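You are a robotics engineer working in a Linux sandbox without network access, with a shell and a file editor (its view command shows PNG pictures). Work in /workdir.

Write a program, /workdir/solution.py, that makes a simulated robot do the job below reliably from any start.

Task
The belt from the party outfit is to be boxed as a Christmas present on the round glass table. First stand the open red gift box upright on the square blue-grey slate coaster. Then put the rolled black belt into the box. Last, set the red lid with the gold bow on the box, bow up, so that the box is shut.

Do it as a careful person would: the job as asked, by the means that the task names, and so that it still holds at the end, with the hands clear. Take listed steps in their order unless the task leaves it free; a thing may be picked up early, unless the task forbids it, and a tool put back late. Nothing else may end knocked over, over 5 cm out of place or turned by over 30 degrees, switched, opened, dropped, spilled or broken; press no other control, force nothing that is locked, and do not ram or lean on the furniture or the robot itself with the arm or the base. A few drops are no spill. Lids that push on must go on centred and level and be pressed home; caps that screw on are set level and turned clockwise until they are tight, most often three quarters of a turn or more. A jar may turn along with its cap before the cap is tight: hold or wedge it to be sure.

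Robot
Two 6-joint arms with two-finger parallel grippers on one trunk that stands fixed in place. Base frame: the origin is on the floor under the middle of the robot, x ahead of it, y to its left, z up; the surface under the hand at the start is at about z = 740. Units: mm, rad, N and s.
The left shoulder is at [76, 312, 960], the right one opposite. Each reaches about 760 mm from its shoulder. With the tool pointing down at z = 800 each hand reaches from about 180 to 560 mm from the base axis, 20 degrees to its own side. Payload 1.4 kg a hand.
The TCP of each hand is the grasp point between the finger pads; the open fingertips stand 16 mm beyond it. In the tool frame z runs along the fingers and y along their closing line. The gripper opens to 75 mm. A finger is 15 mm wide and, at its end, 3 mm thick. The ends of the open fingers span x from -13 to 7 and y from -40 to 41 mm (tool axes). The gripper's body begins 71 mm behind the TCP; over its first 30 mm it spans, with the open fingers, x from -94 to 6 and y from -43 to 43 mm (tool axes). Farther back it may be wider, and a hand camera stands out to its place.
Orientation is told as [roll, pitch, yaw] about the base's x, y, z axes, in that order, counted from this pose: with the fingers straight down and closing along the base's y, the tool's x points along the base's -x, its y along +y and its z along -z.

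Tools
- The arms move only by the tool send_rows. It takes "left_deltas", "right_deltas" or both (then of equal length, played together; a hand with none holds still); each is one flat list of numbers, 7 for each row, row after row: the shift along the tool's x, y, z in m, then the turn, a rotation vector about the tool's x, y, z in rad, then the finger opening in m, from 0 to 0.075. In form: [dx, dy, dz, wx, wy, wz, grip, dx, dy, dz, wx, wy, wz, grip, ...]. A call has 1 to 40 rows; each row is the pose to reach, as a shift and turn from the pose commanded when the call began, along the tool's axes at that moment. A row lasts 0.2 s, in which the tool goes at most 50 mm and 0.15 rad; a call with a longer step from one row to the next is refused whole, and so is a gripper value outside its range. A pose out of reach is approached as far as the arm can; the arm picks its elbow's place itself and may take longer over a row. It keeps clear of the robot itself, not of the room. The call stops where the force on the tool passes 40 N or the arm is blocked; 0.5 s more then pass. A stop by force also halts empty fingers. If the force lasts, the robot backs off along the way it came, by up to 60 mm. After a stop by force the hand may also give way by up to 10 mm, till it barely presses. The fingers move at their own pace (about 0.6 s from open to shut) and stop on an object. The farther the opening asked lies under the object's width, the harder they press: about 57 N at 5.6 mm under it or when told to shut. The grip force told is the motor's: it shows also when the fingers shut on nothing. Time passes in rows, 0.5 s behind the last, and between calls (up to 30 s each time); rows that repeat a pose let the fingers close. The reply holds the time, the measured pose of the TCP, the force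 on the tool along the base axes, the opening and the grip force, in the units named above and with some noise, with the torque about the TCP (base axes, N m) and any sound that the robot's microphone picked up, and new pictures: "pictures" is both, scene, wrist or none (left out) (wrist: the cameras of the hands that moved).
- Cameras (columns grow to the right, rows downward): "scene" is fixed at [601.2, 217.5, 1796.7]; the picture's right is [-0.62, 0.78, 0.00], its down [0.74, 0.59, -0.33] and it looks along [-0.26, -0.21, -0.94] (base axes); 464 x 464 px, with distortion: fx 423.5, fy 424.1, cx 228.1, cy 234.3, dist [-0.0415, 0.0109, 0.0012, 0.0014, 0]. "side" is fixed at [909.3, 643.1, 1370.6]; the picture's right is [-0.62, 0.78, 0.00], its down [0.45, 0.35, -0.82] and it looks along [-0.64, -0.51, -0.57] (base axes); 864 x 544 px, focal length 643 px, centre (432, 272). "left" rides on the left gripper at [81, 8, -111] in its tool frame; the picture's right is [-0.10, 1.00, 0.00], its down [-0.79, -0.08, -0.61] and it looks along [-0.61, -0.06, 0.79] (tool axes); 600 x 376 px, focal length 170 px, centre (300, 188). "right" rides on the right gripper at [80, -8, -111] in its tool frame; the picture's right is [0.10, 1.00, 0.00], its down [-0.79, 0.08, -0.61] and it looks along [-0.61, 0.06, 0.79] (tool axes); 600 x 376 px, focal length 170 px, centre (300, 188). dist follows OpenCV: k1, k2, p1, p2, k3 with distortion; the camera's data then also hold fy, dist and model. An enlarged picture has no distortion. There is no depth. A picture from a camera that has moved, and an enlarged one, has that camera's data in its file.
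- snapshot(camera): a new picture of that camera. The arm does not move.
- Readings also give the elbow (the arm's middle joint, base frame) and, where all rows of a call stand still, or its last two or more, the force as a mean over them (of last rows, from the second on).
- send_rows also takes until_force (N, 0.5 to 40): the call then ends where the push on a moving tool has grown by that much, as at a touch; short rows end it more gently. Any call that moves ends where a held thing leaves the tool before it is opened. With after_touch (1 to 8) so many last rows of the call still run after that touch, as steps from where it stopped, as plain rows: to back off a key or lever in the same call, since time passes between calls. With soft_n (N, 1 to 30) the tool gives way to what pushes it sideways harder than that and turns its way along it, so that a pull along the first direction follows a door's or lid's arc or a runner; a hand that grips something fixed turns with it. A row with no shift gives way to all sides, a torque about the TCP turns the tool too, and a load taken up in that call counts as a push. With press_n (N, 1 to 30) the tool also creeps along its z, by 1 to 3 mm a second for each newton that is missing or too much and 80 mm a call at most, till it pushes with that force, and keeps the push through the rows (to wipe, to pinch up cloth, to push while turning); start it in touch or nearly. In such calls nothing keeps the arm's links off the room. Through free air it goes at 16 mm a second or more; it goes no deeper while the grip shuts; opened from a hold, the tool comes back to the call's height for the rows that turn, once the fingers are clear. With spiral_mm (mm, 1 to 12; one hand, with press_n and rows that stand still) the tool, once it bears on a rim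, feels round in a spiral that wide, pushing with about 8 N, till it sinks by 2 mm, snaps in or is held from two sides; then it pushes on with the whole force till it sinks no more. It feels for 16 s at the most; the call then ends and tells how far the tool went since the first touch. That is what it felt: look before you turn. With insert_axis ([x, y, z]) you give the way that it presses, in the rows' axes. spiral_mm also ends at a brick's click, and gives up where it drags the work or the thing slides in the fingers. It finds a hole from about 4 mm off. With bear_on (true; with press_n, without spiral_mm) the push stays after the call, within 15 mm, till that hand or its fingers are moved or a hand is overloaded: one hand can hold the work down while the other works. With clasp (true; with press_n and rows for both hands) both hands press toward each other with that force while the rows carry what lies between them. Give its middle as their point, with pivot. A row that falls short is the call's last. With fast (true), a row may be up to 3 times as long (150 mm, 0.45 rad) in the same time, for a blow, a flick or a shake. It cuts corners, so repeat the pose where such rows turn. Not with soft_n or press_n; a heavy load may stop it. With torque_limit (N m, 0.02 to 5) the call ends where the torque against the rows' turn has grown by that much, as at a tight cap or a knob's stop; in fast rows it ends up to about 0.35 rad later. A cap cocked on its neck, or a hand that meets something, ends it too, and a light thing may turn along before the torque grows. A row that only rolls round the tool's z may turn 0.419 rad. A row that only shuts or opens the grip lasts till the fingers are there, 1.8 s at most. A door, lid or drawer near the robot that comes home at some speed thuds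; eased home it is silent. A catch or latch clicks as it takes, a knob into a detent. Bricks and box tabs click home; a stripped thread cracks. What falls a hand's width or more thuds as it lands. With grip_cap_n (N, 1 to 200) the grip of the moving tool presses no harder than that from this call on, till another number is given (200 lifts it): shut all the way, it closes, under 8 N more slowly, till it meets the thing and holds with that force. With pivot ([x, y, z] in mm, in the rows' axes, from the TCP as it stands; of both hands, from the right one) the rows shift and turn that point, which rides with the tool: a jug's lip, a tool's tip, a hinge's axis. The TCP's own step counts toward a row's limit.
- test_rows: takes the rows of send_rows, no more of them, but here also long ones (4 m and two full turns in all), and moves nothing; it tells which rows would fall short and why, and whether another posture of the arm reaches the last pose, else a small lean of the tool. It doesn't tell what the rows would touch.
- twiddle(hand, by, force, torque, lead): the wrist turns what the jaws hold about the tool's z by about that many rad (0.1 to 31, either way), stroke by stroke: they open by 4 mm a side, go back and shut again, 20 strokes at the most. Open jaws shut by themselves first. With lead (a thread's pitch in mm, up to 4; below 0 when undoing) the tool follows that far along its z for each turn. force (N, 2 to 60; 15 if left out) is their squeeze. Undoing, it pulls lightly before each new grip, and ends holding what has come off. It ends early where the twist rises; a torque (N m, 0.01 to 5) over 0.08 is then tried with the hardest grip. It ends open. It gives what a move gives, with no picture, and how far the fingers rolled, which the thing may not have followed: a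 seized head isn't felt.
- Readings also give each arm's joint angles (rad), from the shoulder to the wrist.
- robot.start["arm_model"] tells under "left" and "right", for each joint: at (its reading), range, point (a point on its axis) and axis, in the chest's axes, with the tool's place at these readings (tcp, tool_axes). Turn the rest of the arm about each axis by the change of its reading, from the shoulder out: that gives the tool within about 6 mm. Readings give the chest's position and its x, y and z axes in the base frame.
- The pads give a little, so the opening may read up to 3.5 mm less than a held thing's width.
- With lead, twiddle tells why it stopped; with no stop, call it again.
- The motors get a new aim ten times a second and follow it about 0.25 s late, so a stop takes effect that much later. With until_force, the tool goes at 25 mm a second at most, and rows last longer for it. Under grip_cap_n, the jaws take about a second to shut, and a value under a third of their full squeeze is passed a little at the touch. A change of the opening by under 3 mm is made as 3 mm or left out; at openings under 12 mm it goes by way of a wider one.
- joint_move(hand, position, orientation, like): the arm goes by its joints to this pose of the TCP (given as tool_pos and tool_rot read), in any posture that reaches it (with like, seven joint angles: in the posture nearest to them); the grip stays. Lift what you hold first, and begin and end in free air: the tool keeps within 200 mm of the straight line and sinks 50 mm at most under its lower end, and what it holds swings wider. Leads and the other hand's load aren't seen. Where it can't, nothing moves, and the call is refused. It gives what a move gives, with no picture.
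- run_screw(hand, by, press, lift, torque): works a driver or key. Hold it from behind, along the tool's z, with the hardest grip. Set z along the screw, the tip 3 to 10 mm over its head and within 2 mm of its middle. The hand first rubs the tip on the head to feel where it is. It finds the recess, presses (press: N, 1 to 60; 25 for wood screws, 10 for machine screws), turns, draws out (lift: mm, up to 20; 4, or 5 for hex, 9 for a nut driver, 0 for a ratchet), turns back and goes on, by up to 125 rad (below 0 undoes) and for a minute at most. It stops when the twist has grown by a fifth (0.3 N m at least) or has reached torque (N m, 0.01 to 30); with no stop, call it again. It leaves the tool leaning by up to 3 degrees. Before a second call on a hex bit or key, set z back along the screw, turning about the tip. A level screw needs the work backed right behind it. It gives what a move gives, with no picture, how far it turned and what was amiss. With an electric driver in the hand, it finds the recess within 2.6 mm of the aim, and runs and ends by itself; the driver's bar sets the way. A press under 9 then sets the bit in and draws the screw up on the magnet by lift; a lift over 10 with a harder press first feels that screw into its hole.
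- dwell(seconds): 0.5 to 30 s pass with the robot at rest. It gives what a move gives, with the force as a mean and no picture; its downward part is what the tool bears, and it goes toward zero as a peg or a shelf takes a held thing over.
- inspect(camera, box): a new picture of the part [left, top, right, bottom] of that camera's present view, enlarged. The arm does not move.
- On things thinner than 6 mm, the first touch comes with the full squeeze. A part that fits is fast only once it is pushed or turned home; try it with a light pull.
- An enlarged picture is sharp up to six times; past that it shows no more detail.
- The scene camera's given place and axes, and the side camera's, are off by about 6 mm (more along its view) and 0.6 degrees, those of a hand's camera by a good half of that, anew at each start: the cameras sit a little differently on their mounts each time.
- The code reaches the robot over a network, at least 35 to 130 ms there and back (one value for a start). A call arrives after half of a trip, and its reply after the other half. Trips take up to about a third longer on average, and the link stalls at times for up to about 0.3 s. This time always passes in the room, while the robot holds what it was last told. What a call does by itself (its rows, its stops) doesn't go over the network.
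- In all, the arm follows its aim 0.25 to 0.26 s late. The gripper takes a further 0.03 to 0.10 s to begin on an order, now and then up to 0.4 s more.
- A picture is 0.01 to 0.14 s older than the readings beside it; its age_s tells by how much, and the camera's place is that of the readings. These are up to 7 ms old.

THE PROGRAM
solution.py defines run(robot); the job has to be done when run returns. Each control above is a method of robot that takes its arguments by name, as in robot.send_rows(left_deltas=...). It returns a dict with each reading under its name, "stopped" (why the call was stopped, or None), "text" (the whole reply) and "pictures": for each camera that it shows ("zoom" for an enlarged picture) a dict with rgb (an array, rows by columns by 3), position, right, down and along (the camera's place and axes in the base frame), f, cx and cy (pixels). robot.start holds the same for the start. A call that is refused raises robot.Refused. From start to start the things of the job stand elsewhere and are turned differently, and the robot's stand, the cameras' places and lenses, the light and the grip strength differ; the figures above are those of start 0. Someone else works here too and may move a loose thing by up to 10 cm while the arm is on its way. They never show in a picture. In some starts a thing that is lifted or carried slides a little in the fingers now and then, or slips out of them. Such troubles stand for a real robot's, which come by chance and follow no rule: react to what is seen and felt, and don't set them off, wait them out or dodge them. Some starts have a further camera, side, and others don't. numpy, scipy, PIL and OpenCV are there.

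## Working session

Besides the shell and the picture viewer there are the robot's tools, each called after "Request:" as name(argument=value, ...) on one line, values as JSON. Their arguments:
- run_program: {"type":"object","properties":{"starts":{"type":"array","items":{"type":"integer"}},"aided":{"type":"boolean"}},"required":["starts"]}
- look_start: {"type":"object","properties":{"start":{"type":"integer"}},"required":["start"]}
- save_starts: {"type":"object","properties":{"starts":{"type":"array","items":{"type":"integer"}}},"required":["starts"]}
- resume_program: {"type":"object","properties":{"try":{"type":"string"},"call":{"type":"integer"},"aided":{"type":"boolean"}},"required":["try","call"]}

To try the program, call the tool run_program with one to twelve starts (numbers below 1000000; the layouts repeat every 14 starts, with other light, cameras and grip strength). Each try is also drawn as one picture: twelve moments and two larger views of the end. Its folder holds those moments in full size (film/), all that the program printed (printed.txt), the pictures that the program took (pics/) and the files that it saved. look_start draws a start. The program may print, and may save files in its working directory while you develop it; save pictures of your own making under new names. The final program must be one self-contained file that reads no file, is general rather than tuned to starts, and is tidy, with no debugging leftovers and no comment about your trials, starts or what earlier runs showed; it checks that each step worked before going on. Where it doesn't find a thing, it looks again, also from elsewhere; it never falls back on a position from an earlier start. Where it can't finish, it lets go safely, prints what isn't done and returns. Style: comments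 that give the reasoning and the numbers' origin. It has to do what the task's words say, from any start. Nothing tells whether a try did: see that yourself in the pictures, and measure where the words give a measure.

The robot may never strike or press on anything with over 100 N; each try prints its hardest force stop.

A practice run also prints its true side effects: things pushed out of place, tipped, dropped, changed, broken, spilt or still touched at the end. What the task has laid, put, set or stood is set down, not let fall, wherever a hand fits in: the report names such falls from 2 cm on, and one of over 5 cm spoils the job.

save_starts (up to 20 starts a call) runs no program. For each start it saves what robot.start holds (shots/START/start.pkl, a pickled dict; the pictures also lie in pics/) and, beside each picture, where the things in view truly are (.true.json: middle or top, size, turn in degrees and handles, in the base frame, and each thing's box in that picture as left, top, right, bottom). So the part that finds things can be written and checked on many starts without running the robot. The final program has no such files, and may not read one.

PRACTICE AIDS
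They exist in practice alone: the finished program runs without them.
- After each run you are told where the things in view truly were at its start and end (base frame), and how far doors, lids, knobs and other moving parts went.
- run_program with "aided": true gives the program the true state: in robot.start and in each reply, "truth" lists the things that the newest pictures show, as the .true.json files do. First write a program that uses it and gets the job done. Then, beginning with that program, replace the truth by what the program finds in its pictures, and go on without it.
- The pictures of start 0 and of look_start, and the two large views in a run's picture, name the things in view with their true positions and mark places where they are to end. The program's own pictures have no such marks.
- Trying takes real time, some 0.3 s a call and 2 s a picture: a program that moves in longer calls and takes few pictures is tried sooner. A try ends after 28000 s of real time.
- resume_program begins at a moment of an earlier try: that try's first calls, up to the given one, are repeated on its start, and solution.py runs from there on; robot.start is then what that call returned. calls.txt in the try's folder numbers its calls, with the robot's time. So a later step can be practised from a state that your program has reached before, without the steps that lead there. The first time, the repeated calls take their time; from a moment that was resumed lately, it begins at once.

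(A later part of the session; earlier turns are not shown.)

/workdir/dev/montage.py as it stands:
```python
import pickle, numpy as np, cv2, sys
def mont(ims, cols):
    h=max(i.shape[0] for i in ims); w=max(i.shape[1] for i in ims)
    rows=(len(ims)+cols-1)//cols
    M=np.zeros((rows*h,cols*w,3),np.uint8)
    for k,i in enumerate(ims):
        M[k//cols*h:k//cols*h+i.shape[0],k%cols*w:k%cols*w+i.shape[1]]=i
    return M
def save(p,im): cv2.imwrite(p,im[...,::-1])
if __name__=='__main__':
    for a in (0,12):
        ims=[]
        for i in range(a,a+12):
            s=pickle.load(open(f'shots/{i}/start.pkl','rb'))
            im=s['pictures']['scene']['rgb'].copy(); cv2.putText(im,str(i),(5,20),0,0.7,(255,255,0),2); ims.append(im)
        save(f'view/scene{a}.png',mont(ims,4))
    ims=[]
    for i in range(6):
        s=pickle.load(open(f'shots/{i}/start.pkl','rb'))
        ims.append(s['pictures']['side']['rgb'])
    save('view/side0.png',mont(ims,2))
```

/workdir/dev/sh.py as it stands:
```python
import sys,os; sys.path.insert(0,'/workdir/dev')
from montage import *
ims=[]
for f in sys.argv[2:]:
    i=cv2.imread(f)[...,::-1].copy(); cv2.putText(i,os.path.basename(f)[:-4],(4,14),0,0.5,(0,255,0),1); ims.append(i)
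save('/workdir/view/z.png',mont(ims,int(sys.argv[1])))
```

```bash
cd /workdir && grep -n -v ' go ' runs/021_start5/log.txt | cut -c1-250 | sed -n 1,140p
```

```text
2:  3 check_mount left [-1.9 -3.8  1.5] | fin:87of89 fin:86of89
4:  6 check_mount right [ 2.5 -1.2 -2.8] | fin:80of89 fin:85of89
5:  8 examine lid [583.1 -26.3 746.9] y44.6 t0.1 | lid:142of190
6:  8 find lid [583.4 -25.8 740. ] y44.6 t0.0 true [574.0, -32.0, 766.0] y45.0 t0 foot 740.0
7: 10 examine box [571.4 181.3 741. ] y-1.6 t0.5 | box:303of304 lid:15of21
8: 10 find box [570.8 181.2 740. ] y-1.4 t0.1 true [560.0, 175.0, 788.0] y89.0 t0 foot 740.0
9: 12 examine belt no [ 210.  -187.5  740. ] y0.0 t0.0 | box:303of304 lid:15of21
10: 13 examine belt no [ 162.5 -467.5  740. ] y0.0 t0.0 | box:303of304 lid:15of21
11: 14 examine belt [ 442.7 -235.5  743.4] y-164.4 t0.4 | bel:192of228
12: 14 find belt [ 442.6 -235.4  740. ] y-164.5 t0.0 true [419.0, -248.0, 759.0] y-164.0 t1 foot 739.0
13: 16 examine coaster [430.2  84.9 741.5] y3.3 t0.4 | coa:98of98
14: 16 find coaster [430.1  85.2 740. ] y3.3 t0.0 true [419.0, 77.0, 742.0] y-86.0 t0 foot 740.0
15: 16 survey lid:171of190/21of22/0of0/0of0 box:0of0/302of304/0of0/0of0 bel:0of0/0of0/195of232/0of0 coa:0of0/6of6/0of0/98of98
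16:      lid [576.8 -26.9 740.1] y44.5 t0.0 true [574.0, -32.0, 766.0] y45.0 t0 foot 740.0
17:      box [564.8 179.3 740. ] y-1.6 t0.1 true [560.0, 175.0, 788.0] y89.0 t0 foot 740.0
18:      belt [ 436.2 -236.2  740. ] y-164.5 t0.0 true [419.0, -248.0, 759.0] y-164.0 t1 foot 739.0
19:      coaster [423.8  83.6 740. ] y3.2 t0.0 true [419.0, 77.0, 742.0] y-86.0 t0 foot 740.0
20: 16 choose box left c0.4 pitch 30 m0.95/1.21 skew 0 seat [423.8  83.6 744. ] y-43.5 t0.0
22: 19 sight l dE [5.1 4.2 5.9] 4.0 E [5.1 4.2 5.9] [ 1.4 -3.4 -1.6] | lid:65of86/66of86 box:182of191/186of191 sp [1.  0.8 0.4 0.1 0.1 0.2]
23: 19 choose box left c0.4 pitch 30 m0.88/1.19 skew 0 seat [423.8  83.6 744. ] y-43.5 t0.0
25: 22 sight l dE [ 0.3 -0.1 -0.8] 0.2 E [5.4 4.1 5.1] [ 1.4 -3.4 -1.7] | lid:58of79/60of80 box:200of206/207of207 sp [1.1 0.8 0.4 0.1 0.1 0.2]
29: 27 check_load d [ 1.4 -0.3 -0.9] [-0.2  0.  -0.2] w2.3 | box:171of179 [565.3 177.8 739.7] y-2.0 t0.1 true [560.0, 173.0, 789.0] y89.0 t0 foot 740.0
31: 29 check_load d [-0.   0.1 -0.1] [ 0.2 -0.   0. ] w2.3 | box:168of179 [558.5 178.5 756.1] y-2.1 t1.4 true [554.0, 174.0, 804.0] y89.0 t1 foot 753.0
33: 31 check_load d [ 0.5  0.4 -6.2] [ 0.2 -0.5  0.1] w2.3 | box:174of184 [424.6  86.5 763.8] y-42.9 t0.8 true [418.0, 80.0, 810.0] y48.0 t3 foot 758.0
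34: 33 watch_load l dE [-3.3 -1.  -5.5] 2.2 E [ 2.1  3.1 -0.4] [-0.6 -3.4 -0.8] | lid:0of0/7of21 box:218of228/173of185 coa:19of66/0of0 sp [0.3 0.4 1.6 0.2 0.2 0.1]
35:      load [423.9  88.1 755.9] y-42.8 t2.9 true [418.0, 80.0, 810.0] y48.0 t3 foot 758.0
38: 37 watch_load l dE [-0.9 -2.1  0.8] 0.3 E [1.2 1.1 0.4] [-0.7 -3.6 -0.5] | lid:0of0/19of27 box:223of228/175of185 coa:10of55/3of9 sp [0.4 0.3 0.9 0.2 0.2 0.1]
39:      load [422.4  82.6 756.1] y-43.8 t0.2 true [419.0, 76.0, 809.0] y47.0 t0 foot 760.0
43: 42 examine lid [576.6 -27.5 743.7] y44.5 t0.1 | lid:143of190
44: 42 find lid [576.8 -27.  740.1] y44.5 t0.0 true [574.0, -32.0, 766.0] y45.0 t0 foot 740.0
45: 43 examine box [423.4  84.5 740. ] y-43.4 t0.1 | box:299of304 coa:26of70
46: 43 find box [423.6  83.8 743.9] y-43.4 t0.1 true [419.0, 78.0, 793.0] y47.0 t0 foot 745.0
47: 44 examine belt [ 436.1 -236.5  740.3] y-164.7 t0.5 | bel:217of267
48: 44 find belt [ 436.3 -236.2  740. ] y-164.7 t0.0 true [419.0, -248.0, 759.0] y-164.0 t1 foot 739.0
49: 44 choose belt right c2.8 pitch 30 m0.87/0.88 skew 0 seat [421.2  92.9 747.9] y-90.4 t0.1
51: 47 sight r dE [ 1.2  2.7 -7.8] 3.8 E [ 1.2  2.7 -7.8] [ 2.1  3.1 -0.9] | lid:88of95/0of0 bel:190of207/240of261 sp [1.9 1.5 0.4 0.2 0.2 0.4]
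52: 47 choose belt right c2.8 pitch 25 m0.86/0.85 skew 0 seat [421.2  92.9 747.9] y-90.4 t0.1
54: 50 sight r dE [ 0.5  2.1 -0.7] 0.4 E [ 1.7  4.8 -8.5] [ 1.7  3.3 -1.1] | lid:92of99/0of0 bel:189of207/228of254 sp [1.9 1.4 0.4 0.2 0.2 0.4]
57: 54 check_load d [-2.9 -2.9  0.3] [-0.7 -0.2  0.4] w36.3 | bel:205of227 [ 436.1 -237.7  739.2] y-164.5 t0.7 true [418.0, -250.0, 759.0] y-164.0 t1 foot 739.0
59: 56 check_load d [-0.   0.1 -0. ] [ 0.1  0.  -0. ] w36.3 | bel:206of229 [ 427.5 -240.2  756.4] y-164.6 t1.9 true [409.0, -252.0, 776.0] y-164.0 t2 foot 754.0
61: 58 check_load d [-0.4  0.2 -0.1] [-0.   0.2 -0.1] w36.3 | bel:202of228 [417.   90.6 847.5] y-90.6 t1.3 true [419.0, 55.0, 864.0] y-90.0 t3 foot 842.0
62: 60 sight r dE [  7.2 -13.   -3. ] 2.4 E [  8.9  -8.2 -11.4] [-0.1  4.2  0.2] | lid:157of190/85of100 box:132of196/168of196 bel:163of193/199of225 coa:6of26/7of26 sp [0.5 0.6 0.3 0.2 0.1 0.2]
67: 65 check_load d [-0.1  0.  -0. ] [0.  0.  0.1] w36.3 | bel:204of228 [417.6  93.1 843.6] y-90.2 t0.7 true [413.0, 70.0, 861.0] y-89.0 t1 foot 840.0
68: 67 sight r dE [ 1.   0.4 -1.3] 0.3 E [ 10.   -7.8 -12.8] [ 0.1  4.3 -0. ] | lid:140of155/71of72 box:130of196/174of196 bel:180of193/212of226 coa:5of30/8of30 sp [0.5 0.7 0.3 0.2 0.1 0.2]
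73: 72 check_load d [0.1 0.  0. ] [ 0.  -0.   0.2] w36.3 | bel:154of228 [418.5  92.8 792.7] y-90.4 t0.7 true [412.0, 70.0, 811.0] y-89.0 t1 foot 790.0
74: 74 sight r dE [-0.3  0.4 -0.8] 0.3 E [  9.7  -7.4 -13.6] [ 0.3  4.4 -0. ] | lid:106of127/64of83 box:161of170/159of170 bel:101of118/128of138 sp [0.7 0.7 0.3 0.1 0.1 0.2]
78: 79 examine lid [576.5 -27.5 743.7] y44.5 t0.1 | lid:142of190
79: 79 find lid [576.8 -27.  740.1] y44.5 t0.0 true [574.0, -32.0, 766.0] y45.0 t0 foot 740.0
80: 80 examine box [423.4  84.6 740. ] y-43.4 t0.2 | box:299of304 bel:96of270 coa:11of42
81: 80 find box [423.6  83.8 743.9] y-43.4 t0.1 true [419.0, 78.0, 793.0] y47.0 t0 foot 744.0
82: 81 examine belt [415.9  92.9 748.4] y-89.6 t0.1 | bel:231of271 box:109of114 coa:8of33
83: 81 find belt [415.9  93.1 747.9] y-89.7 t0.0 true [412.0, 70.0, 767.0] y-89.0 t1 foot 747.0
84: 81 choose lid right c1.2 pitch 35 m0.72/1.03 skew 0 seat [423.6  83.7 815. ] y46.6 t0.1
86: 84 sight r dE [-5.1  3.8  1.3] 2.8 E [  4.6  -3.6 -12.4] [-1.7  3.2  1.6] | lid:138of162/139of163 box:162of168/80of85 coa:2of5/0of0 sp [0.5 0.6 0.2 0.1 0.1 0.2]
87: 84 choose lid right c1.2 pitch 35 m0.70/1.00 skew 0 seat [423.6  83.7 815. ] y46.6 t0.1
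89: 87 sight r dE [ 0.1 -0.1  0.4] 0.6 E [  4.8  -3.7 -11.9] [-2.1  3.4  1.2] | lid:152of177/151of177 box:147of156/39of44 coa:3of5/0of0 sp [0.7 0.7 0.3 0.1 0.1 0.3]
93: 92 check_load d [-0.9 -0.  -3.5] [0.2 0.1 9.1] w15.4 | lid:146of174 [578.  -27.1 740.3] y53.9 t0.4 true [575.0, -32.0, 767.0] y54.0 t0 foot 740.0
95: 94 check_load d [-0.  -0.   0.1] [-0.   0.  -0.4] w15.2 | lid:147of173 [574.7 -29.1 756.5] y53.5 t0.6 true [572.0, -34.0, 781.0] y54.0 t1 foot 754.0
97: 96 check_load d [-0.1 -0.1 -0. ] [-0.1  0.1 -0.4] w15.0 | lid:146of173 [413.   80.5 878.2] y46.4 t8.7 true [412.0, 71.0, 899.0] y48.0 t10 foot 857.0
98: 98 sight r dE [ 5.7 -2.6 -5.4] 2.7 E [ 10.5  -6.4 -17.3] [-0.5  4.4 -0.6] | lid:145of173/104of121 box:50of55/55of55 sp [3.1 4.2 1.8 1.9 0.5 1.8]
101:102 watch_load r dE [ 0.5  1.1 -0.9] 0.6 E [ 10.9  -5.3 -18.2] [-0.9  4.9 -0.5] | lid:108of116/147of172 box:93of98/47of49 sp [0.5 0.6 0.7 0.5 0.3 0.3]
102:      load [414.1  83.8 865.5] y46.6 t8.3 true [406.0, 78.0, 893.0] y48.0 t9 foot 852.0 | box [423.5  83.8 743.9] y-43.4 t0.1 true [419.0, 78.0, 793.0] y47.0 t0 foot 744.0 | rel [ -6.9  -6.3 121.6] y90.0 t8.2
106:107 watch_load r dE [ 1.1 -0.9  0.6] 0.1 E [ 12.   -6.2 -17.6] [-0.8  4.8 -0.5] | lid:110of117/149of172 box:93of98/54of55 sp [0.5 0.6 0.7 0.5 0.3 0.3]
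107:      load [415.3  83.3 868.5] y46.5 t9.2 true [407.0, 77.0, 896.0] y48.0 t10 foot 853.0 | box [423.4  83.8 743.9] y-43.4 t0.1 true [419.0, 78.0, 793.0] y47.0 t0 foot 744.0 | rel [ -5.6  -5.8 124.6] y89.9 t9.2
109:110 watch_load r dE [ 0.6 -2.8  8.3] 1.7 E [12.6 -9.  -9.3] [-1.6  3.6  0.5] | lid:99of117/126of172 box:89of94/19of23 sp [0.5 1.  2.7 0.7 0.3 0.4]
110:      load [414.   81.5 854.3] y46.4 t9.2 true [405.0, 76.0, 874.0] y48.0 t10 foot 832.0 | box [423.4  83.6 743.9] y-43.3 t0.1 true [419.0, 78.0, 793.0] y47.0 t0 foot 744.0 | rel [ -5.3  -7.9 110.4] y89.7 t9.1
112:113 watch_load r dE [-2.8  3.3 -3.9] 1.1 E [  9.8  -5.7 -13.2] [-1.2  4.2 -0.4] | lid:88of115/127of173 box:70of79/21of21 sp [0.5 0.9 2.  0.7 0.4 0.4]
113:      load [420.3  86.5 841.3] y46.8 t9.1 true [412.0, 82.0, 865.0] y48.0 t10 foot 823.0 | box [423.4  83.6 743.9] y-43.2 t0.1 true [419.0, 78.0, 793.0] y47.0 t0 foot 744.0 | rel [-4.3  0.1 97.4] y90.0 t9.0
115:116 watch_load r dE [ 3.6 -6.8  4.2] 0.6 E [ 13.4 -12.5  -9. ] [-1.4  3.6 -0.3] | lid:80of100/129of174 box:0of0/0of28 sp [1.3 1.3 3.2 1.4 1.7 0.4]
116:      load [431.   75.1 840.3] y46.6 t1.2 true [421.0, 76.0, 862.0] y47.0 t2 foot 833.0 | box [423.4  83.6 743.9] y-43.2 t0.1 true [421.0, 76.0, 795.0] y47.0 t3 foot 742.0 | rel [11.3 -0.9 96.3] y89.7 t1.2
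118:119 watch_load r dE [ 5.  -5.1 11.3] 2.9 E [ 18.3 -17.7   2.3] [-2.3  6.1  1. ] | lid:80of101/129of173 box:0of17/4of30 sp [1.  1.  2.7 1.1 1.2 0.3]
119:      load [430.8  77.2 831.7] y45.8 t3.0 true [421.0, 81.0, 842.0] y46.0 t1 foot 814.0 | box [426.4  83.9 743.9] y-43.3 t0.1 true [421.0, 79.0, 794.0] y46.0 t1 foot 743.0 | rel [ 7.8 -1.8 87.8] y89.1 t3.1
121:122 watch_load r dE [-0.6  0.6 -7.6] 2.6 E [ 17.8 -17.1  -5.4] [-2.8  3.6  1.4] | lid:78of97/129of173 box:0of42/20of23 coa:3of7/0of0 sp [0.9 1.3 3.1 1.1 1.  0.4]
122:      load [431.5  82.8 823.3] y46.9 t2.2 true [421.0, 84.0, 841.0] y47.0 t1 foot 814.0 | box [430.8  83.  743.9] y-43.2 t0.1 true [422.0, 83.0, 793.0] y48.0 t1 foot 744.0 | rel [ 0.6  0.4 79.3] y90.0 t2.2
124:125 watch_load r dE [ 0.2 -1.1  8.1] 0.7 E [ 17.9 -18.2   2.7] [-2.3  3.8  1. ] | lid:77of104/128of173 box:0of62/22of23 coa:4of7/0of0 sp [0.8 1.1 3.2 0.9 1.  0.4]
125:      load [432.6  83.1 831.3] y47.1 t0.9 true [422.0, 87.0, 842.0] y47.0 t1 foot 814.0 | box [432.2  82.4 743.9] y-43.1 t0.1 true [423.0, 85.0, 794.0] y48.0 t1 foot 743.0 | rel [-0.1  0.9 87.4] y90.2 t0.9
128:129 examine lid [432.4  83.8 826.1] y47.3 t0.9 | lid:95of156 box:1of125 coa:4of5
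129:129 find lid [432.4  83.8 826.1] y47.3 t0.9 true [423.0, 85.0, 841.0] y48.0 t0 foot 815.0
130:129 choose lid right c1.2 pitch 30 m0.82/0.86 skew 0 seat [432.1  82.4 815. ] y46.9 t0.1
132:132 sight r dE [-2.4  3.6 -5.3] 0.6 E [ 15.6 -14.6  -2.6] [-2.   4.2  0.8] | lid:128of180/127of181 box:16of18/16of18 sp [0.9 2.9 0.4 0.2 0.2 1.6]
133:132 choose lid right c1.2 pitch 30 m0.83/0.87 skew 0 seat [432.1  82.4 815. ] y46.9 t0.1
135:135 sight r dE [-2.1  1.8  0.1] 0.2 E [ 13.5 -12.7  -2.5] [-2.   4.2  0.6] | lid:126of184/126of184 box:16of19/16of20 sp [0.9 2.9 0.4 0.2 0.2 1.6]
139:140 check_load d [ 2.5  0.3 -0.3] [-0.1 -0.1 -0.1] w16.7 | lid:109of170 [431.5  84.1 825.5] y47.2 t0.9 true [423.0, 85.0, 841.0] y48.0 t0 foot 815.0
141:142 check_load d [ 0.4 -0.1 -0.2] [ 0.1 -0.1  0.1] w16.9 | lid:111of168 [430.9  82.6 841.5] y47.3 t1.3 true [422.0, 84.0, 857.0] y48.0 t1 foot 830.0
143:144 check_load d [-0.1  0.   0. ] [0.1 0.1 0. ] w16.9 | lid:120of169 [422.   79.8 878.1] y46.9 t8.3 true [411.0, 80.0, 891.0] y48.0 t9 foot 850.0
144:146 sight r dE [  1.5  -2.3 -12.9] 1.0 E [ 15.  -15.  -15.4] [-1.1  4.1  0.1] | lid:115of169/91of135 box:47of49/49of49 sp [3.1 3.2 0.6 0.7 0.3 1.8]
147:150 watch_load r dE [-4.2  8.1  0.3] 0.3 E [ 10.8  -6.9 -15.1] [-1.   4.4  0.2] | lid:108of113/141of168 box:92of97/61of61 coa:5of9/0of0 sp [0.4 0.4 0.7 0.3 0.2 0.3]
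148:      load [419.4  89.4 866.5] y47.0 t8.9 true [411.0, 84.0, 893.0] y48.0 t9 foot 852.0 | box [426.8  90.  743.9] y-43.0 t0.0 true [423.0, 84.0, 793.0] y48.0 t0 foot 744.0 | rel [ -5.   -5.4 122.5] y90.1 t8.9
152:155 watch_load r dE [-0.9  0.  -1. ] 0.1 E [  9.9  -6.9 -16.1] [-1.   4.5  0.2] | lid:113of118/135of169 box:93of98/58of58 coa:6of7/0of0 sp [0.4 0.4 0.6 0.3 0.2 0.3]
153:      load [417.2  89.2 866.7] y46.7 t8.9 true [409.0, 84.0, 893.0] y48.0 t9 foot 852.0 | box [426.8  89.9 744. ] y-43.0 t0.0 true [423.0, 84.0, 793.0] y48.0 t0 foot 744.0 | rel [ -6.5  -7.  122.8] y89.7 t8.8
155:158 watch_load r dE [-0.1  0.4  2.1] 0.2 E [  9.8  -6.5 -14. ] [-1.2  4.6  0. ] | lid:110of116/121of169 box:91of96/42of42 coa:3of6/0of0 sp [0.4 0.4 0.9 0.3 0.3 0.3]
156:      load [416.   89.7 848.9] y47.1 t8.8 true [407.0, 84.0, 874.0] y48.0 t9 foot 833.0 | box [426.6  89.7 744. ] y-43.0 t0.0 true [423.0, 84.0, 793.0] y48.0 t0 foot 744.0 | rel [ -7.7  -7.2 104.9] y90.1 t8.7
158:161 watch_load r dE [-1.9  2.4  2.4] 1.1 E [  7.8  -4.1 -11.6] [-0.6  5.2 -0.6] | lid:81of118/118of169 box:60of81/40of42 coa:5of9/0of0 sp [0.7 0.7 1.5 0.6 0.4 0.3]
159:      load [423.3  91.4 844.4] y47.2 t9.0 true [416.0, 86.0, 867.0] y48.0 t9 foot 826.0 | box [426.6  89.7 744. ] y-43.0 t0.0 true [423.0, 84.0, 793.0] y48.0 t0 foot 744.0 | rel [ -3.5  -0.9 100.4] y90.2 t8.9
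161:164 watch_load r dE [  5.  -10.   13.8] 1.0 E [ 12.9 -14.1   2.1] [-1.2  4.5 -0.2] | lid:67of92/117of169 box:0of35/41of55 coa:4of8/0of0 sp [0.5 1.  3.  0.9 0.5 0.3]
162:      load [434.4  80.7 845.5] y46.8 t0.8 true [425.0, 84.0, 857.0] y47.0 t1 foot 830.0 | box [432.3  88.4 744. ] y-42.7 t0.0 true [424.0, 84.0, 793.0] y47.0 t0 foot 744.0 | rel [  6.8  -4.2 101.5] y89.5 t0.8
164:167 watch_load r dE [ 1.6 -1.1 -4.6] 0.4 E [ 14.5 -15.2  -2.4] [-0.8  4.4 -0.2] | lid:70of88/120of169 box:0of35/43of56 coa:6of9/0of6 sp [0.6 0.9 3.  1.  0.6 0.3]
165:      load [433.9  84.6 824.3] y46.0 t0.6 true [425.0, 86.0, 841.0] y46.0 t0 foot 815.0 | box [432.8  89.1 744. ] y-43.4 t0.0 true [424.0, 85.0, 793.0] y46.0 t0 foot 744.0 | rel [ 3.9 -2.4 80.3] y89.4 t0.6
167:170 watch_load r dE [-0.4  0.9  1.2] 0.6 E [ 14.1 -14.3  -1.2] [-0.2  4.8 -0.2] | lid:66of83/122of169 box:0of36/43of56 coa:6of8/0of5 sp [0.6 1.  3.  1.1 0.6 0.3]
168:      load [434.2  85.4 824.7] y46.0 t1.1 true [425.0, 87.0, 841.0] y46.0 t0 foot 815.0 | box [433.1  89.8 744. ] y-43.4 t0.0 true [425.0, 86.0, 793.0] y46.0 t0 foot 744.0 | rel [ 3.9 -2.4 80.7] y89.4 t1.1
170:173 watch_load r dE [-2.2  1.4  3.4] 0.9 E [ 11.8 -12.9   2.2] [ 0.3  5.3 -0.7] | lid:65of81/124of170 box:0of35/43of57 coa:6of8/0of5 sp [0.6 1.  3.1 1.  0.5 0.4]
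171:      load [434.8  85.4 827.6] y46.3 t2.0 true [426.0, 88.0, 841.0] y47.0 t0 foot 814.0 | box [433.2  90.9 744. ] y-43.1 t0.0 true [425.0, 87.0, 793.0] y47.0 t0 foot 744.0 | rel [ 4.9 -2.8 83.7] y89.4 t1.9
174:177 examine lid [435.7  85.8 829.4] y46.0 t1.9 | lid:95of190 box:0of45 coa:10of11
175:177 find lid [435.7  85.8 829.4] y46.0 t1.9 true [426.0, 88.0, 841.0] y47.0 t0 foot 815.0
176:177 choose lid right c1.2 pitch 29 m0.78/0.84 skew 0 seat [433.2  90.9 815.1] y46.9 t0.0
178:180 sight r dE [ 1.2  1.2 -1.3] 0.7 E [ 13.  -11.7   0.9] [ 0.2  5.4 -0. ] | lid:128of178/128of179 box:16of16/16of17 sp [1.  2.9 0.4 0.2 0.2 1.6]
179:180 choose lid right c1.2 pitch 29 m0.80/0.86 skew 0 seat [433.2  90.9 815.1] y46.9 t0.0
181:183 sight r dE [-0.4  0.   0.2] 0.3 E [ 12.6 -11.7   1.1] [ 0.1  5.5 -0.3] | lid:120of181/120of181 box:29of31/29of32 sp [0.6 0.9 0.4 0.2 0.2 0.6]
184:187 check_load d [-0.  -0.1 -0.5] [0.1 0.4 0.5] w16.7 | lid:120of169 [435.2  87.  829. ] y47.2 t2.0 true [427.0, 88.0, 841.0] y48.0 t0 foot 815.0
186:189 check_load d [-0.4  0.1  0.1] [-0.1 -0.1  0.2] w16.7 | lid:113of169 [433.4  85.3 847.6] y47.4 t2.6 true [426.0, 86.0, 859.0] y48.0 t1 foot 831.0
188:191 check_load d [ 0.  -0.  -0.1] [0.1 0.  0.1] w16.7 | lid:120of168 [431.3  80.4 877.2] y47.3 t8.7 true [422.0, 80.0, 887.0] y47.0 t11 foot 844.0
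189:193 sight r dE [-2.4 -2.7 -6. ] 1.9 E [ 10.2 -14.4  -4.9] [1.5 5.9 0.9] | lid:119of169/65of105 box:32of43/34of44 sp [ 3.6 11.4 10.2  3.8  0.5  2.7]
192:197 watch_load r dE [  7.4   3.7 -11. ] 0.6 E [ 17.6 -10.6 -15.9] [1.3 6.1 1.4] | lid:46of105/134of169 box:9of45/22of50 sp [1.3 1.2 1.4 1.6 1.8 0.5]
193:      load [439.9  85.7 856.8] y47.1 t8.5 true [426.0, 84.0, 885.0] y49.0 t11 foot 841.0 | box [432.9  90.5 744. ] y-42.6 t0.0 true [426.0, 87.0, 793.0] y48.0 t0 foot 744.0 | rel [  8.5   1.2 112.8] y89.6 t8.5
197:202 watch_load r dE [-1.6  4.  -2.8] 3.4 E [ 15.9  -6.7 -18.7] [-1.5  8.   1.1] | lid:40of110/136of171 box:50of57/8of34 sp [0.6 1.4 1.9 1.8 0.5 0.3]
198:      load [428.   82.5 864. ] y54.5 t8.8 true [419.0, 77.0, 894.0] y54.0 t11 foot 850.0 | box [429.9  92.5 744. ] y-42.4 t0.0 true [426.0, 87.0, 793.0] y48.0 t0 foot 744.0 | rel [  5.4  -8.7 120. ] y97.0 t8.8
200:205 watch_load r dE [ 1.6 -3.2 -1.4] 2.5 E [ 17.5  -9.9 -20.1] [-1.8  6.   2.4] | lid:54of105/118of172 box:13of56/11of25 sp [1.1 1.7 5.2 1.4 1.2 0.4]
201:      load [432.3  80.2 844. ] y46.8 t10.6 true [422.0, 74.0, 874.0] y48.0 t11 foot 831.0 | box [432.8  89.6 744. ] y-42.1 t0.0 true [426.0, 87.0, 793.0] y48.0 t0 foot 744.0 | rel [  6.   -7.4 100. ] y88.9 t10.6
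203:208 watch_load r dE [ 3.4 -3.7  0.2] 1.4 E [ 20.9 -13.5 -19.9] [-1.3  7.2  1.9] | lid:66of106/122of172 box:0of40/4of26 sp [1.2 1.7 5.4 1.7 1.5 0.5]
204:      load [435.2  84.4 842.7] y47.6 t7.1 true [422.0, 82.0, 873.0] y48.0 t9 foot 834.0 | box [434.1  89.7 744. ] y-42.1 t0.0 true [426.0, 87.0, 793.0] y48.0 t0 foot 744.0 | rel [ 4.5 -3.2 98.7] y89.7 t7.1
206:211 watch_load r dE [-1.1 -1.3  4.5] 3.1 E [ 19.8 -14.8 -15.4] [-0.1  5.   0. ] | lid:58of91/128of172 box:21of73/28of28 coa:10of12/0of0 sp [0.5 1.2 3.8 1.  0.5 0.4]
207:      load [435.7  91.1 834.9] y48.3 t3.6 true [421.0, 93.0, 862.0] y49.0 t4 foot 830.0 | box [436.2  90.4 744. ] y-41.5 t0.0 true [423.0, 92.0, 793.0] y49.0 t0 foot 744.0 | rel [-0.8  0.2 90.9] y89.8 t3.5
209:214 watch_load r dE [-3.3  0.6  6.3] 1.8 E [ 16.5 -14.2  -9.2] [ 0.8  5.9 -1.2] | lid:57of85/113of172 box:0of70/29of34 coa:9of11/0of0 sp [0.6 0.8 2.9 0.9 0.5 0.4]
210:      load [431.3  91.6 827.6] y48.5 t2.9 true [420.0, 94.0, 849.0] y49.0 t1 foot 821.0 | box [432.6  90.6 744. ] y-41.6 t0.0 true [421.0, 94.0, 793.0] y49.0 t0 foot 744.0 | rel [-1.6 -0.2 83.6] y90.1 t2.9
212:217 watch_load r dE [-6.9  5.1  5.8] 0.3 E [ 9.6 -9.1 -3.3] [ 0.8  6.2 -1.3] | lid:32of40/128of173 box:1of75/4of32 coa:9of11/0of0 sp [4.5 4.1 3.4 1.5 1.8 0.8]
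213:      load [426.8  96.2 825.5] y48.1 t2.4 true [421.0, 95.0, 841.0] y49.0 t0 foot 815.0 | box [433.7  92.2 744. ] y-41.3 t0.0 true [421.0, 94.0, 793.0] y49.0 t0 foot 744.0 | rel [-7.7 -1.5 81.5] y89.4 t2.4
215:220 watch_load r dE [-2.1  1.3 11.1] 1.5 E [ 7.6 -7.8  7.8] [ 1.5  7.4 -1.1] | lid:49of54/127of173 box:2of70/3of29 coa:13of13/0of0 sp [1.1 1.5 3.2 1.4 1.5 0.5]
216:      load [427.1  95.6 835.2] y48.3 t3.9 true [423.0, 95.0, 841.0] y49.0 t0 foot 814.0 | box [433.7  93.9 744. ] y-41.2 t0.0 true [422.0, 94.0, 793.0] y49.0 t0 foot 744.0 | rel [-6.1 -3.1 91.2] y89.5 t3.8
219:224 examine lid [429.2  94.4 836.3] y48.5 t3.6 | lid:75of180 box:0of53 bel:0of11 coa:13of13
220:224 find lid [429.2  94.4 836.3] y48.5 t3.6 true [424.0, 95.0, 841.0] y49.0 t0 foot 815.0
221:224 choose lid right c1.2 pitch 27 m0.76/0.89 skew 0 seat [433.7  94.  815.1] y48.8 t0.0
223:227 sight r dE [4.5 1.2 0.1] 1.9 E [12.  -6.6  7.9] [0.3 7.4 0.4] | lid:128of175/128of175 box:0of14/0of15 sp [3.  3.  0.4 0.2 0.2 1.6]
224:227 choose lid right c1.2 pitch 27 m0.79/0.93 skew 0 seat [433.7  94.  815.1] y48.8 t0.0
226:230 sight r dE [ 0.2 -2.7  0.1] 0.3 E [12.2 -9.3  8. ] [0.1 7.7 0.4] | lid:112of175/112of175 box:25of47/25of48 sp [0.7 0.6 0.4 0.2 0.2 0.3]
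229:234 check_load d [ 0.1 -0.  -1.5] [-0.1  0.5  0.6] w16.5 | lid:113of169 [430.8  95.1 836.2] y48.8 t3.8 true [425.0, 95.0, 841.0] y50.0 t0 foot 815.0
231:236 check_load d [ 0.1 -0.1 -0.1] [-0.  -0.   0.1] w16.5 | lid:120of169 [429.6  93.1 851.7] y49.1 t4.5 true [423.0, 93.0, 856.0] y50.0 t1 foot 828.0
233:238 check_load d [ 0.  -0.  -0.1] [0.1 0.1 0.2] w16.5 | lid:120of169 [432.2  84.6 877. ] y49.0 t8.7 true [424.0, 82.0, 881.0] y49.0 t12 foot 834.0
234:240 sight SETBACK the box is not where it was | lid:119of169/67of108 box:20of61/21of63 coa:3of10/1of10
235:Setback: the box is not where it was.
239:245 examine lid [428.9  94.1 832.1] y49.3 t2.9 | lid:79of166 box:0of53 bel:0of10 coa:13of13
```

View /workdir/runs/021_start5/film.png

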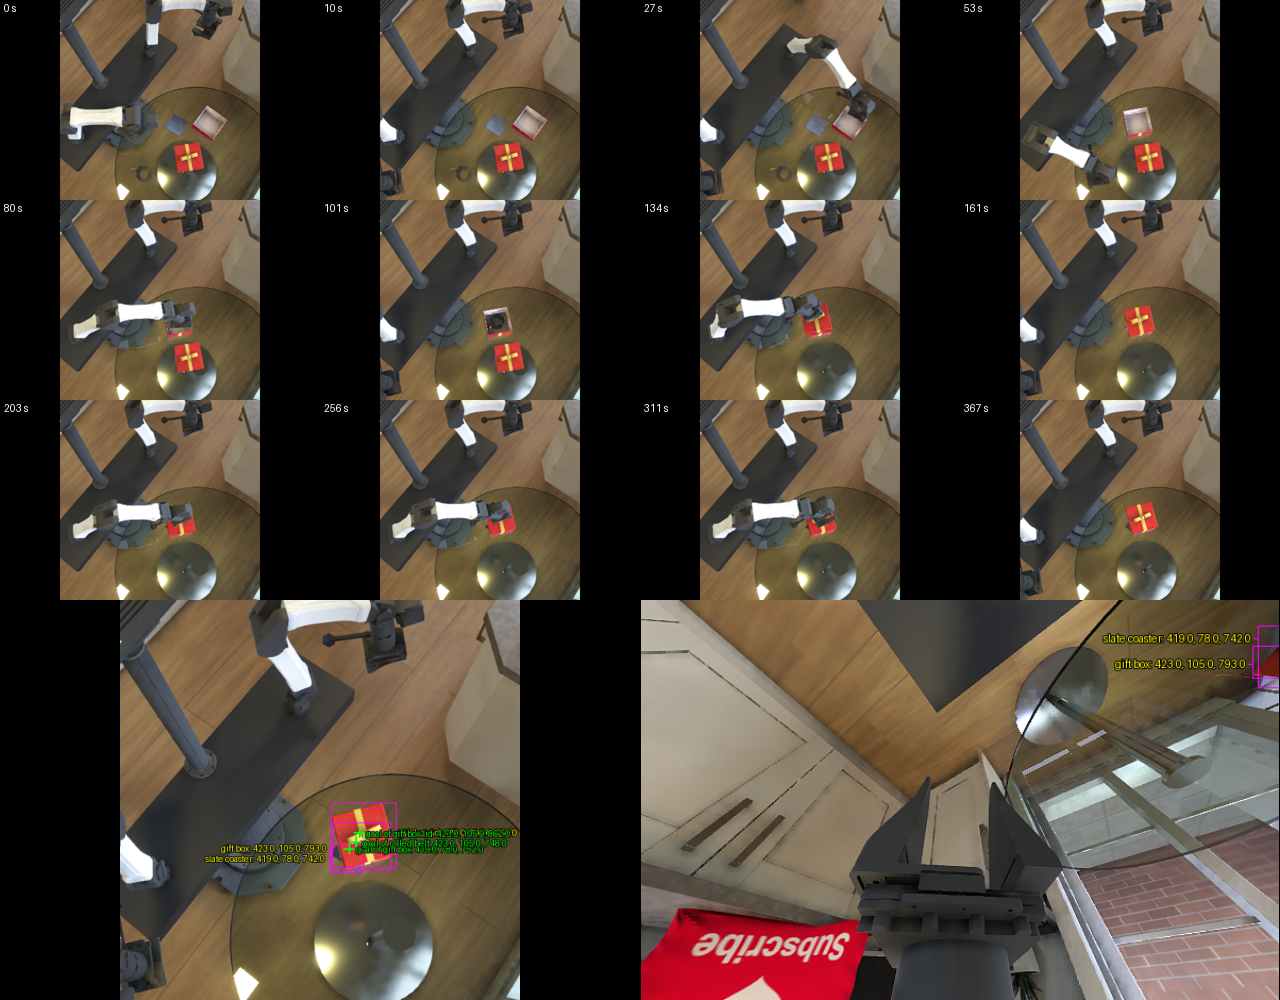

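```bash
cd /workdir && python3 dev/sh.py 3 runs/021_start5/o129.jpg runs/021_start5/o109.jpg runs/021_start5/o110.jpg runs/021_start5/o115.jpg runs/021_start5/o116.jpg runs/021_start5/o107.jpg; grep -n  -v -e ' go ' -e examine runs/021_start3/log.txt | cut -c1-230 | sed -n 7,75p
```

```text
13: 14 survey lid:163of190/0of0/0of0/0of0 box:0of0/256of256/0of0/0of0 bel:0of0/0of0/252of272/0of0 coa:0of0/0of0/0of0/98of98
14:      lid [641.2 -89.6 740.1] y110.0 t0.0 true [641.0, -91.0, 766.0] y110.0 t0 foot 740.0
15:      box [454.9 214.4 740. ] y22.8 t0.0 true [456.0, 216.0, 788.0] y112.0 t0 foot 740.0
16:      belt [ 413.1 -259.4  740. ] y70.9 t0.0 true [416.0, -244.0, 759.0] y72.0 t1 foot 739.0
17:      coaster [302.4 -17.3 740.1] y33.9 t0.0 true [301.0, -16.0, 742.0] y33.0 t0 foot 740.0
18: 14 choose box left c0.3 pitch 25 m0.98/1.04 skew 0 seat [302.4 -17.3 744. ] y-40.6 t0.0
20: 17 sight l dE [-1.   0.7 -0.4] 1.9 E [-1.   0.7 -0.4] [ 0.6  0.4 -1.8] | lid:93of107/94of107 box:180of225/214of227 sp [1.9 1.4 0.4 0.1 0.1 0.3]
21: 17 choose box left c0.3 pitch 25 m0.98/1.04 skew 0 seat [302.4 -17.3 744. ] y-40.6 t0.0
23: 20 sight l dE [ 2.3 -0.1 -1.3] 0.2 E [ 1.3  0.6 -1.7] [ 0.7  0.6 -1.8] | lid:90of102/92of102 box:207of227/216of227 sp [2.3 1.4 0.4 0.1 0.1 0.3]
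28: 26 check_load d [ 1.1  0.  -0.1] [0.  0.  0.2] w2.3 | box:169of177 [456.7 215.1 739.9] y22.8 t0.1 true [456.0, 215.0, 789.0] y112.0 t0 foot 740.0
30: 28 check_load d [ 0.   0.1 -0.1] [ 0.1 -0.  -0. ] w2.3 | box:169of177 [451.5 217.8 759. ] y22.9 t1.1 true [451.0, 216.0, 807.0] y112.0 t1 foot 756.0
32: 30 check_load d [-0.   0.3 -0.4] [0.2 0.1 0.1] w2.3 | box:166of177 [300.4 -15.6 766.7] y-40.5 t0.7 true [300.0, -14.0, 813.0] y49.0 t1 foot 762.0
33: 32 watch_load l dE [-0.2  0.7 -3. ] 0.9 E [ 1.2  1.3 -4.7] [-0.1  0.4 -1.7] | lid:0of0/90of131 box:79of93/165of177 sp [0.7 0.6 1.9 0.5 0.3 0.2]
34:      load [301.5 -14.4 762.6] y-40.3 t1.2 true [300.0, -14.0, 813.0] y49.0 t1 foot 762.0
38: 37 watch_load l dE [-1.1 -0.2  2. ] 0.6 E [ 0.1  1.1 -2.7] [ 0.4  0.5 -1.5] | lid:0of0/97of135 box:77of98/156of177 coa:0of0/2of5 sp [0.5 0.6 1.7 0.5 0.2 0.2]
39:      load [300.  -16.6 757.2] y-40.9 t0.4 true [299.0, -16.0, 805.0] y49.0 t0 foot 756.0
44: 42 find lid [641.2 -89.5 740. ] y110.0 t0.0 true [641.0, -91.0, 766.0] y110.0 t0 foot 740.0
46: 43 find box [301.9 -16.5 743.9] y-40.6 t0.0 true [301.0, -15.0, 793.0] y49.0 t0 foot 745.0
48: 44 find belt [ 413.1 -259.3  740. ] y71.0 t0.0 true [416.0, -244.0, 759.0] y72.0 t1 foot 739.0
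49: 44 choose belt right c3.0 pitch 25 m0.77/0.85 skew 0 seat [304.7 -25.5 747.9] y92.4 t0.0
51: 47 sight r dE [ 4.  -1.  -3.1] 1.5 E [ 4.  -1.  -3.1] [-0.5  1.3  0.6] | lid:94of126/0of0 box:201of209/0of0 bel:135of158/223of255 sp [0.9 0.5 0.3 0.1 0.1 0.2]
52: 47 choose belt right c3.0 pitch 25 m0.74/0.82 skew 0 seat [304.7 -25.5 747.9] y92.4 t0.0
54: 50 sight r dE [ 1.   0.4 -0.2] 0.2 E [ 5.  -0.6 -3.3] [-0.6  1.2  0.5] | lid:89of110/0of0 box:199of209/0of0 bel:151of167/223of248 sp [1.  0.5 0.3 0.1 0.1 0.2]
58: 55 check_load d [-2.  -2.7  0.8] [-0.5 -0.2  0.8] w33.8 | bel:186of197 [ 413.4 -257.7  739.8] y73.2 t0.5 true [414.0, -242.0, 759.0] y71.0 t1 foot 739.0
60: 57 check_load d [ 0.1 -0.  -0.1] [ 0.  -0.   0.2] w33.8 | bel:183of196 [ 405.2 -259.5  758.9] y73.2 t1.1 true [406.0, -244.0, 777.0] y71.0 t1 foot 756.0
62: 59 check_load d [-0.   0.1  0.1] [ 0.2 -0.   0.5] w33.8 | bel:171of196 [303.7 -31.5 851.6] y92.9 t1.4 true [302.0, -20.0, 867.0] y90.0 t2 foot 846.0
63: 61 sight r dE [-3.2 -7.2 -2.4] 1.0 E [ 1.8 -7.8 -5.7] [0.5 1.5 0.5] | lid:160of190/66of66 box:129of182/152of182 bel:125of155/156of181 coa:7of24/5of24 sp [0.8 1.  0.4 0.2 0.1 0.1]
68: 66 check_load d [ 0.1 -0.1 -0.1] [-0.1 -0.   0.1] w33.8 | bel:176of195 [303.4 -29.4 845.3] y92.4 t0.6 true [304.0, -11.0, 862.0] y90.0 t1 foot 843.0
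69: 68 sight r dE [ 0.1 -0.6 -0.5] 0.1 E [ 1.9 -8.4 -6.2] [0.5 1.5 0.5] | lid:155of190/69of69 box:140of186/155of187 bel:125of155/143of172 coa:3of25/5of25 sp [0.8 1.1 0.4 0.1 0.1 0.2]
74: 73 check_load d [ 0.3 -0.4 -0.2] [-0.2 -0.2  0. ] w33.8 | bel:147of196 [305.6 -28.  797.8] y92.2 t0.2 true [305.0, -9.0, 816.0] y90.0 t0 foot 797.0
75: 75 sight r dE [ 0.2  0.6 -0.3] 0.3 E [ 2.1 -7.8 -6.5] [0.4 1.7 0.3] | lid:142of180/77of111 box:166of202/190of203 bel:93of110/125of138 sp [0.9 1.2 0.3 0.1 0.1 0.2]
80: 80 find lid [641.3 -89.5 740. ] y110.0 t0.0 true [641.0, -91.0, 766.0] y110.0 t0 foot 740.0
82: 81 find box [301.9 -16.5 743.9] y-40.6 t0.0 true [301.0, -15.0, 793.0] y49.0 t0 foot 744.0
84: 82 find belt [308.1 -26.4 747.9] y90.5 t0.0 true [307.0, -8.0, 767.0] y90.0 t1 foot 747.0
85: 82 choose lid left c2.1 pitch 60 m0.29/0.51 skew 10 seat [301.9 -16.4 815. ] y139.4 t0.0
87: 85 sight l dE [ 1.6  5.1 -1.4] 0.2 E [ 1.7  6.2 -4. ] [ 0.6  0.7 -1.4] | lid:99of143/110of143 sp [3.  3.  0.3 0.2 0.2 1.6]
88: 85 choose lid left c2.1 pitch 60 m0.28/0.53 skew 10 seat [301.9 -16.4 815. ] y139.4 t0.0
90: 88 sight l dE [-0.4 -0.2 -0.1] 0.2 E [ 1.4  6.  -4.2] [ 0.5  0.8 -1.4] | lid:134of173/132of173 sp [3.  3.  0.3 0.2 0.2 1.6]
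96: 95 check_load d [ 1.2  0.  -2.1] [ 0.2 -0.8  1.7] w16.6 | lid:125of150 [641.3 -89.1 740.9] y121.5 t0.6 true [641.0, -92.0, 767.0] y122.0 t0 foot 740.0
98: 97 check_load d [-0.1 -0.2 -0.3] [-0.2 -0.2  0.1] w16.6 | lid:131of150 [639.  -86.2 755.7] y121.7 t1.7 true [637.0, -90.0, 780.0] y121.0 t1 foot 752.0
100: 99 check_load d [-0.   0.1 -0.1] [ 0.3 -0.1 -0.9] w16.6 | lid:130of150 [310.3 -13.8 879.4] y138.5 t9.4 true [314.0, -17.0, 906.0] y139.0 t8 foot 866.0
101:101 sight l dE [-1.6 -2.  -2.1] 1.0 E [-0.3  4.  -6.2] [ 0.3  1.8 -1.1] | lid:130of150/130of150 box:23of53/27of53 coa:8of16/7of16 sp [6.3 5.7 0.8 1.8 1.5 1.5]
106:107 watch_load l dE [ 0.3 -5.1  1.4] 2.0 E [ 0.  -1.1 -4.8] [-1.   0.5 -0.3] | lid:88of122/126of150 box:80of94/35of46 coa:0of0/3of15 sp [0.4 0.7 0.5 0.6 0.4 0.5]
107:      load [311.7 -19.7 867.8] y140.1 t7.4 true [314.0, -18.0, 895.0] y139.0 t8 foot 856.0 | box [302.  -16.7 743.9] y-40.6 t0.0 true [301.0, -15.0, 793.0] y49.0 t0 foot 744.0 | rel [  9.3   3.9 123.9] y-179.3 t7.4
112:113 watch_load l dE [-0.8 -0.4  0.9] 0.4 E [-0.8 -1.6 -3.9] [-1.1  0.1 -0.4] | lid:88of120/132of150 box:52of66/32of48 coa:0of0/5of25 sp [0.4 0.5 0.4 0.4 0.3 0.4]
113:      load [308.8 -14.7 865.5] y139.3 t9.2 true [312.0, -12.0, 892.0] y138.0 t10 foot 850.0 | box [302.1 -16.7 743.9] y-40.6 t0.0 true [301.0, -15.0, 793.0] y49.0 t0 foot 744.0 | rel [  3.8   5.9 121.6] y179.8 t9.2
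115:116 watch_load l dE [0.5 0.6 0.1] 0.5 E [-0.3 -1.  -3.9] [-0.8  0.3 -0.7] | lid:88of120/123of150 box:43of49/42of47 sp [0.4 0.8 0.8 0.6 0.5 0.6]
116:      load [310.7 -13.6 842.9] y139.6 t9.5 true [314.0, -11.0, 870.0] y139.0 t10 foot 828.0 | box [302.  -16.6 743.9] y-40.6 t0.0 true [301.0, -15.0, 793.0] y49.0 t0 foot 744.0 | rel [ 4.6  7.9 99. ] y-179.8 t9.5
118:119 watch_load l dE [ 1.9  0.4 -0.8] 0.4 E [ 1.6 -0.6 -4.7] [-1.   0.6 -0.7] | lid:88of120/126of150 box:56of66/39of47 sp [0.4 0.8 0.8 0.6 0.6 0.7]
119:      load [302.  -15.5 844.4] y139.8 t9.4 true [305.0, -13.0, 872.0] y139.0 t9 foot 830.0 | box [301.9 -16.5 743.9] y-40.4 t0.0 true [300.0, -15.0, 793.0] y49.0 t0 foot 744.0 | rel [ -0.6   0.8 100.6] y-179.8 t9.4
120:   !! 120 None ["left hand out of reach, approached as far as the arm can: row 19 (row 19: the arm would meet the robot's body; short by 4.0 mm and 0.035 rad)", "left joints allow a turn about the tool's z of: [2.269, -1.745]"
122:Setback: the left arm was stopped (out of reach).
129:128 find lid [637.8 -86.1 740. ] y109.4 t0.0 true [638.0, -88.0, 766.0] y109.0 t0 foot 740.0
131:129 find box [299.1 -13.5 743.9] y-40.0 t0.0 true [298.0, -12.0, 793.0] y50.0 t0 foot 744.0
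133:130 find belt [305.4 -23.4 747.9] y90.9 t0.0 true [304.0, -5.0, 767.0] y90.0 t1 foot 747.0
134:130 choose lid left c2.0 pitch 60 m0.35/0.48 skew 10 seat [299.2 -13.5 815. ] y140.0 t0.0
136:133 sight l dE [-0.2  6.9  0.8] 1.6 E [ 1.4  6.3 -3.9] [ 0.4  0.6 -1.5] | lid:130of148/131of148 sp [3.  3.  0.3 0.2 0.2 1.6]
137:133 choose lid left c2.0 pitch 60 m0.33/0.52 skew 10 seat [299.2 -13.5 815. ] y140.0 t0.0
139:136 sight l dE [ 0.2 -0.1 -0. ] 0.2 E [ 1.6  6.2 -3.9] [ 0.5  0.7 -1.5] | lid:131of150/129of150 sp [3.  3.  0.3 0.2 0.2 1.6]
143:141 check_load d [ 1.3  0.4 -1.6] [ 0.3 -0.4  1.9] w16.6 | lid:123of149 [636.2 -86.3 740.4] y121.2 t0.4 true [636.0, -89.0, 766.0] y121.0 t0 foot 740.0
145:143 check_load d [-0.5 -0.5 -0.3] [-0.3 -0.1  0.3] w16.6 | lid:117of149 [633.2 -84.5 753.1] y121.5 t1.5 true [633.0, -87.0, 778.0] y121.0 t1 foot 750.0
147:145 check_load d [-0.1  0.1  0.2] [ 0.2  0.1 -0.9] w16.6 | lid:122of150 [308.2 -11.7 881.7] y138.8 t9.0 true [311.0, -15.0, 907.0] y138.0 t8 foot 868.0
148:147 sight l dE [-0.1  1.9 -2.1] 1.4 E [ 1.5  8.1 -6. ] [ 0.7  1.  -2.9] | lid:121of149/120of148 box:29of54/30of54 coa:7of17/8of17 sp [6.5 5.7 1.1 1.9 1.6 1.6]
153:153 watch_load l dE [-1.  -7.3  2.3] 2.6 E [ 0.5  0.8 -3.7] [-0.3 -0.3 -0.9] | lid:83of121/124of149 box:79of97/30of49 coa:0of0/2of14 sp [0.5 0.8 0.5 0.6 0.4 0.5]
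154:      load [310.5 -20.1 870.6] y139.7 t6.6 true [312.0, -19.0, 897.0] y139.0 t7 foot 859.0 | box [299.3 -13.7 743.9] y-40.0 t0.0 true [298.0, -12.0, 793.0] y50.0 t0 foot 744.0 | rel [ 12.7   2.3 126.8] y179.7 t6.6
158:158 watch_load l dE [-1.3 -2.1 -0.5] 1.3 E [-0.8 -1.3 -4.2] [-1.2  0.3 -0.2] | lid:86of119/119of150 box:53of71/29of44 coa:0of0/5of31 sp [0.4 0.7 0.5 0.6 0.3 0.5]
159:      load [306.1 -13.8 865.9] y139.8 t9.4 true [310.0, -12.0, 893.0] y139.0 t10 foot 851.0 | box [299.4 -13.8 743.9] y-40.0 t0.0 true [298.0, -12.0, 793.0] y50.0 t0 foot 744.0 | rel [  5.2   4.2 122.1] y179.9 t9.4
161:161 watch_load l dE [0.5 0.  0.2] 0.7 E [-0.3 -1.3 -4. ] [-0.8  0.2 -0.7] | lid:83of120/113of150 box:48of53/41of46 sp [0.4 0.7 0.8 0.6 0.5 0.6]
162:      load [307.  -11.7 843.8] y139.8 t9.7 true [311.0, -9.0, 871.0] y139.0 t10 foot 829.0 | box [299.2 -13.7 743.9] y-40.1 t0.0 true [298.0, -12.0, 793.0] y50.0 t0 foot 744.0 | rel [  4.7   6.5 100. ] y179.9 t9.7
```

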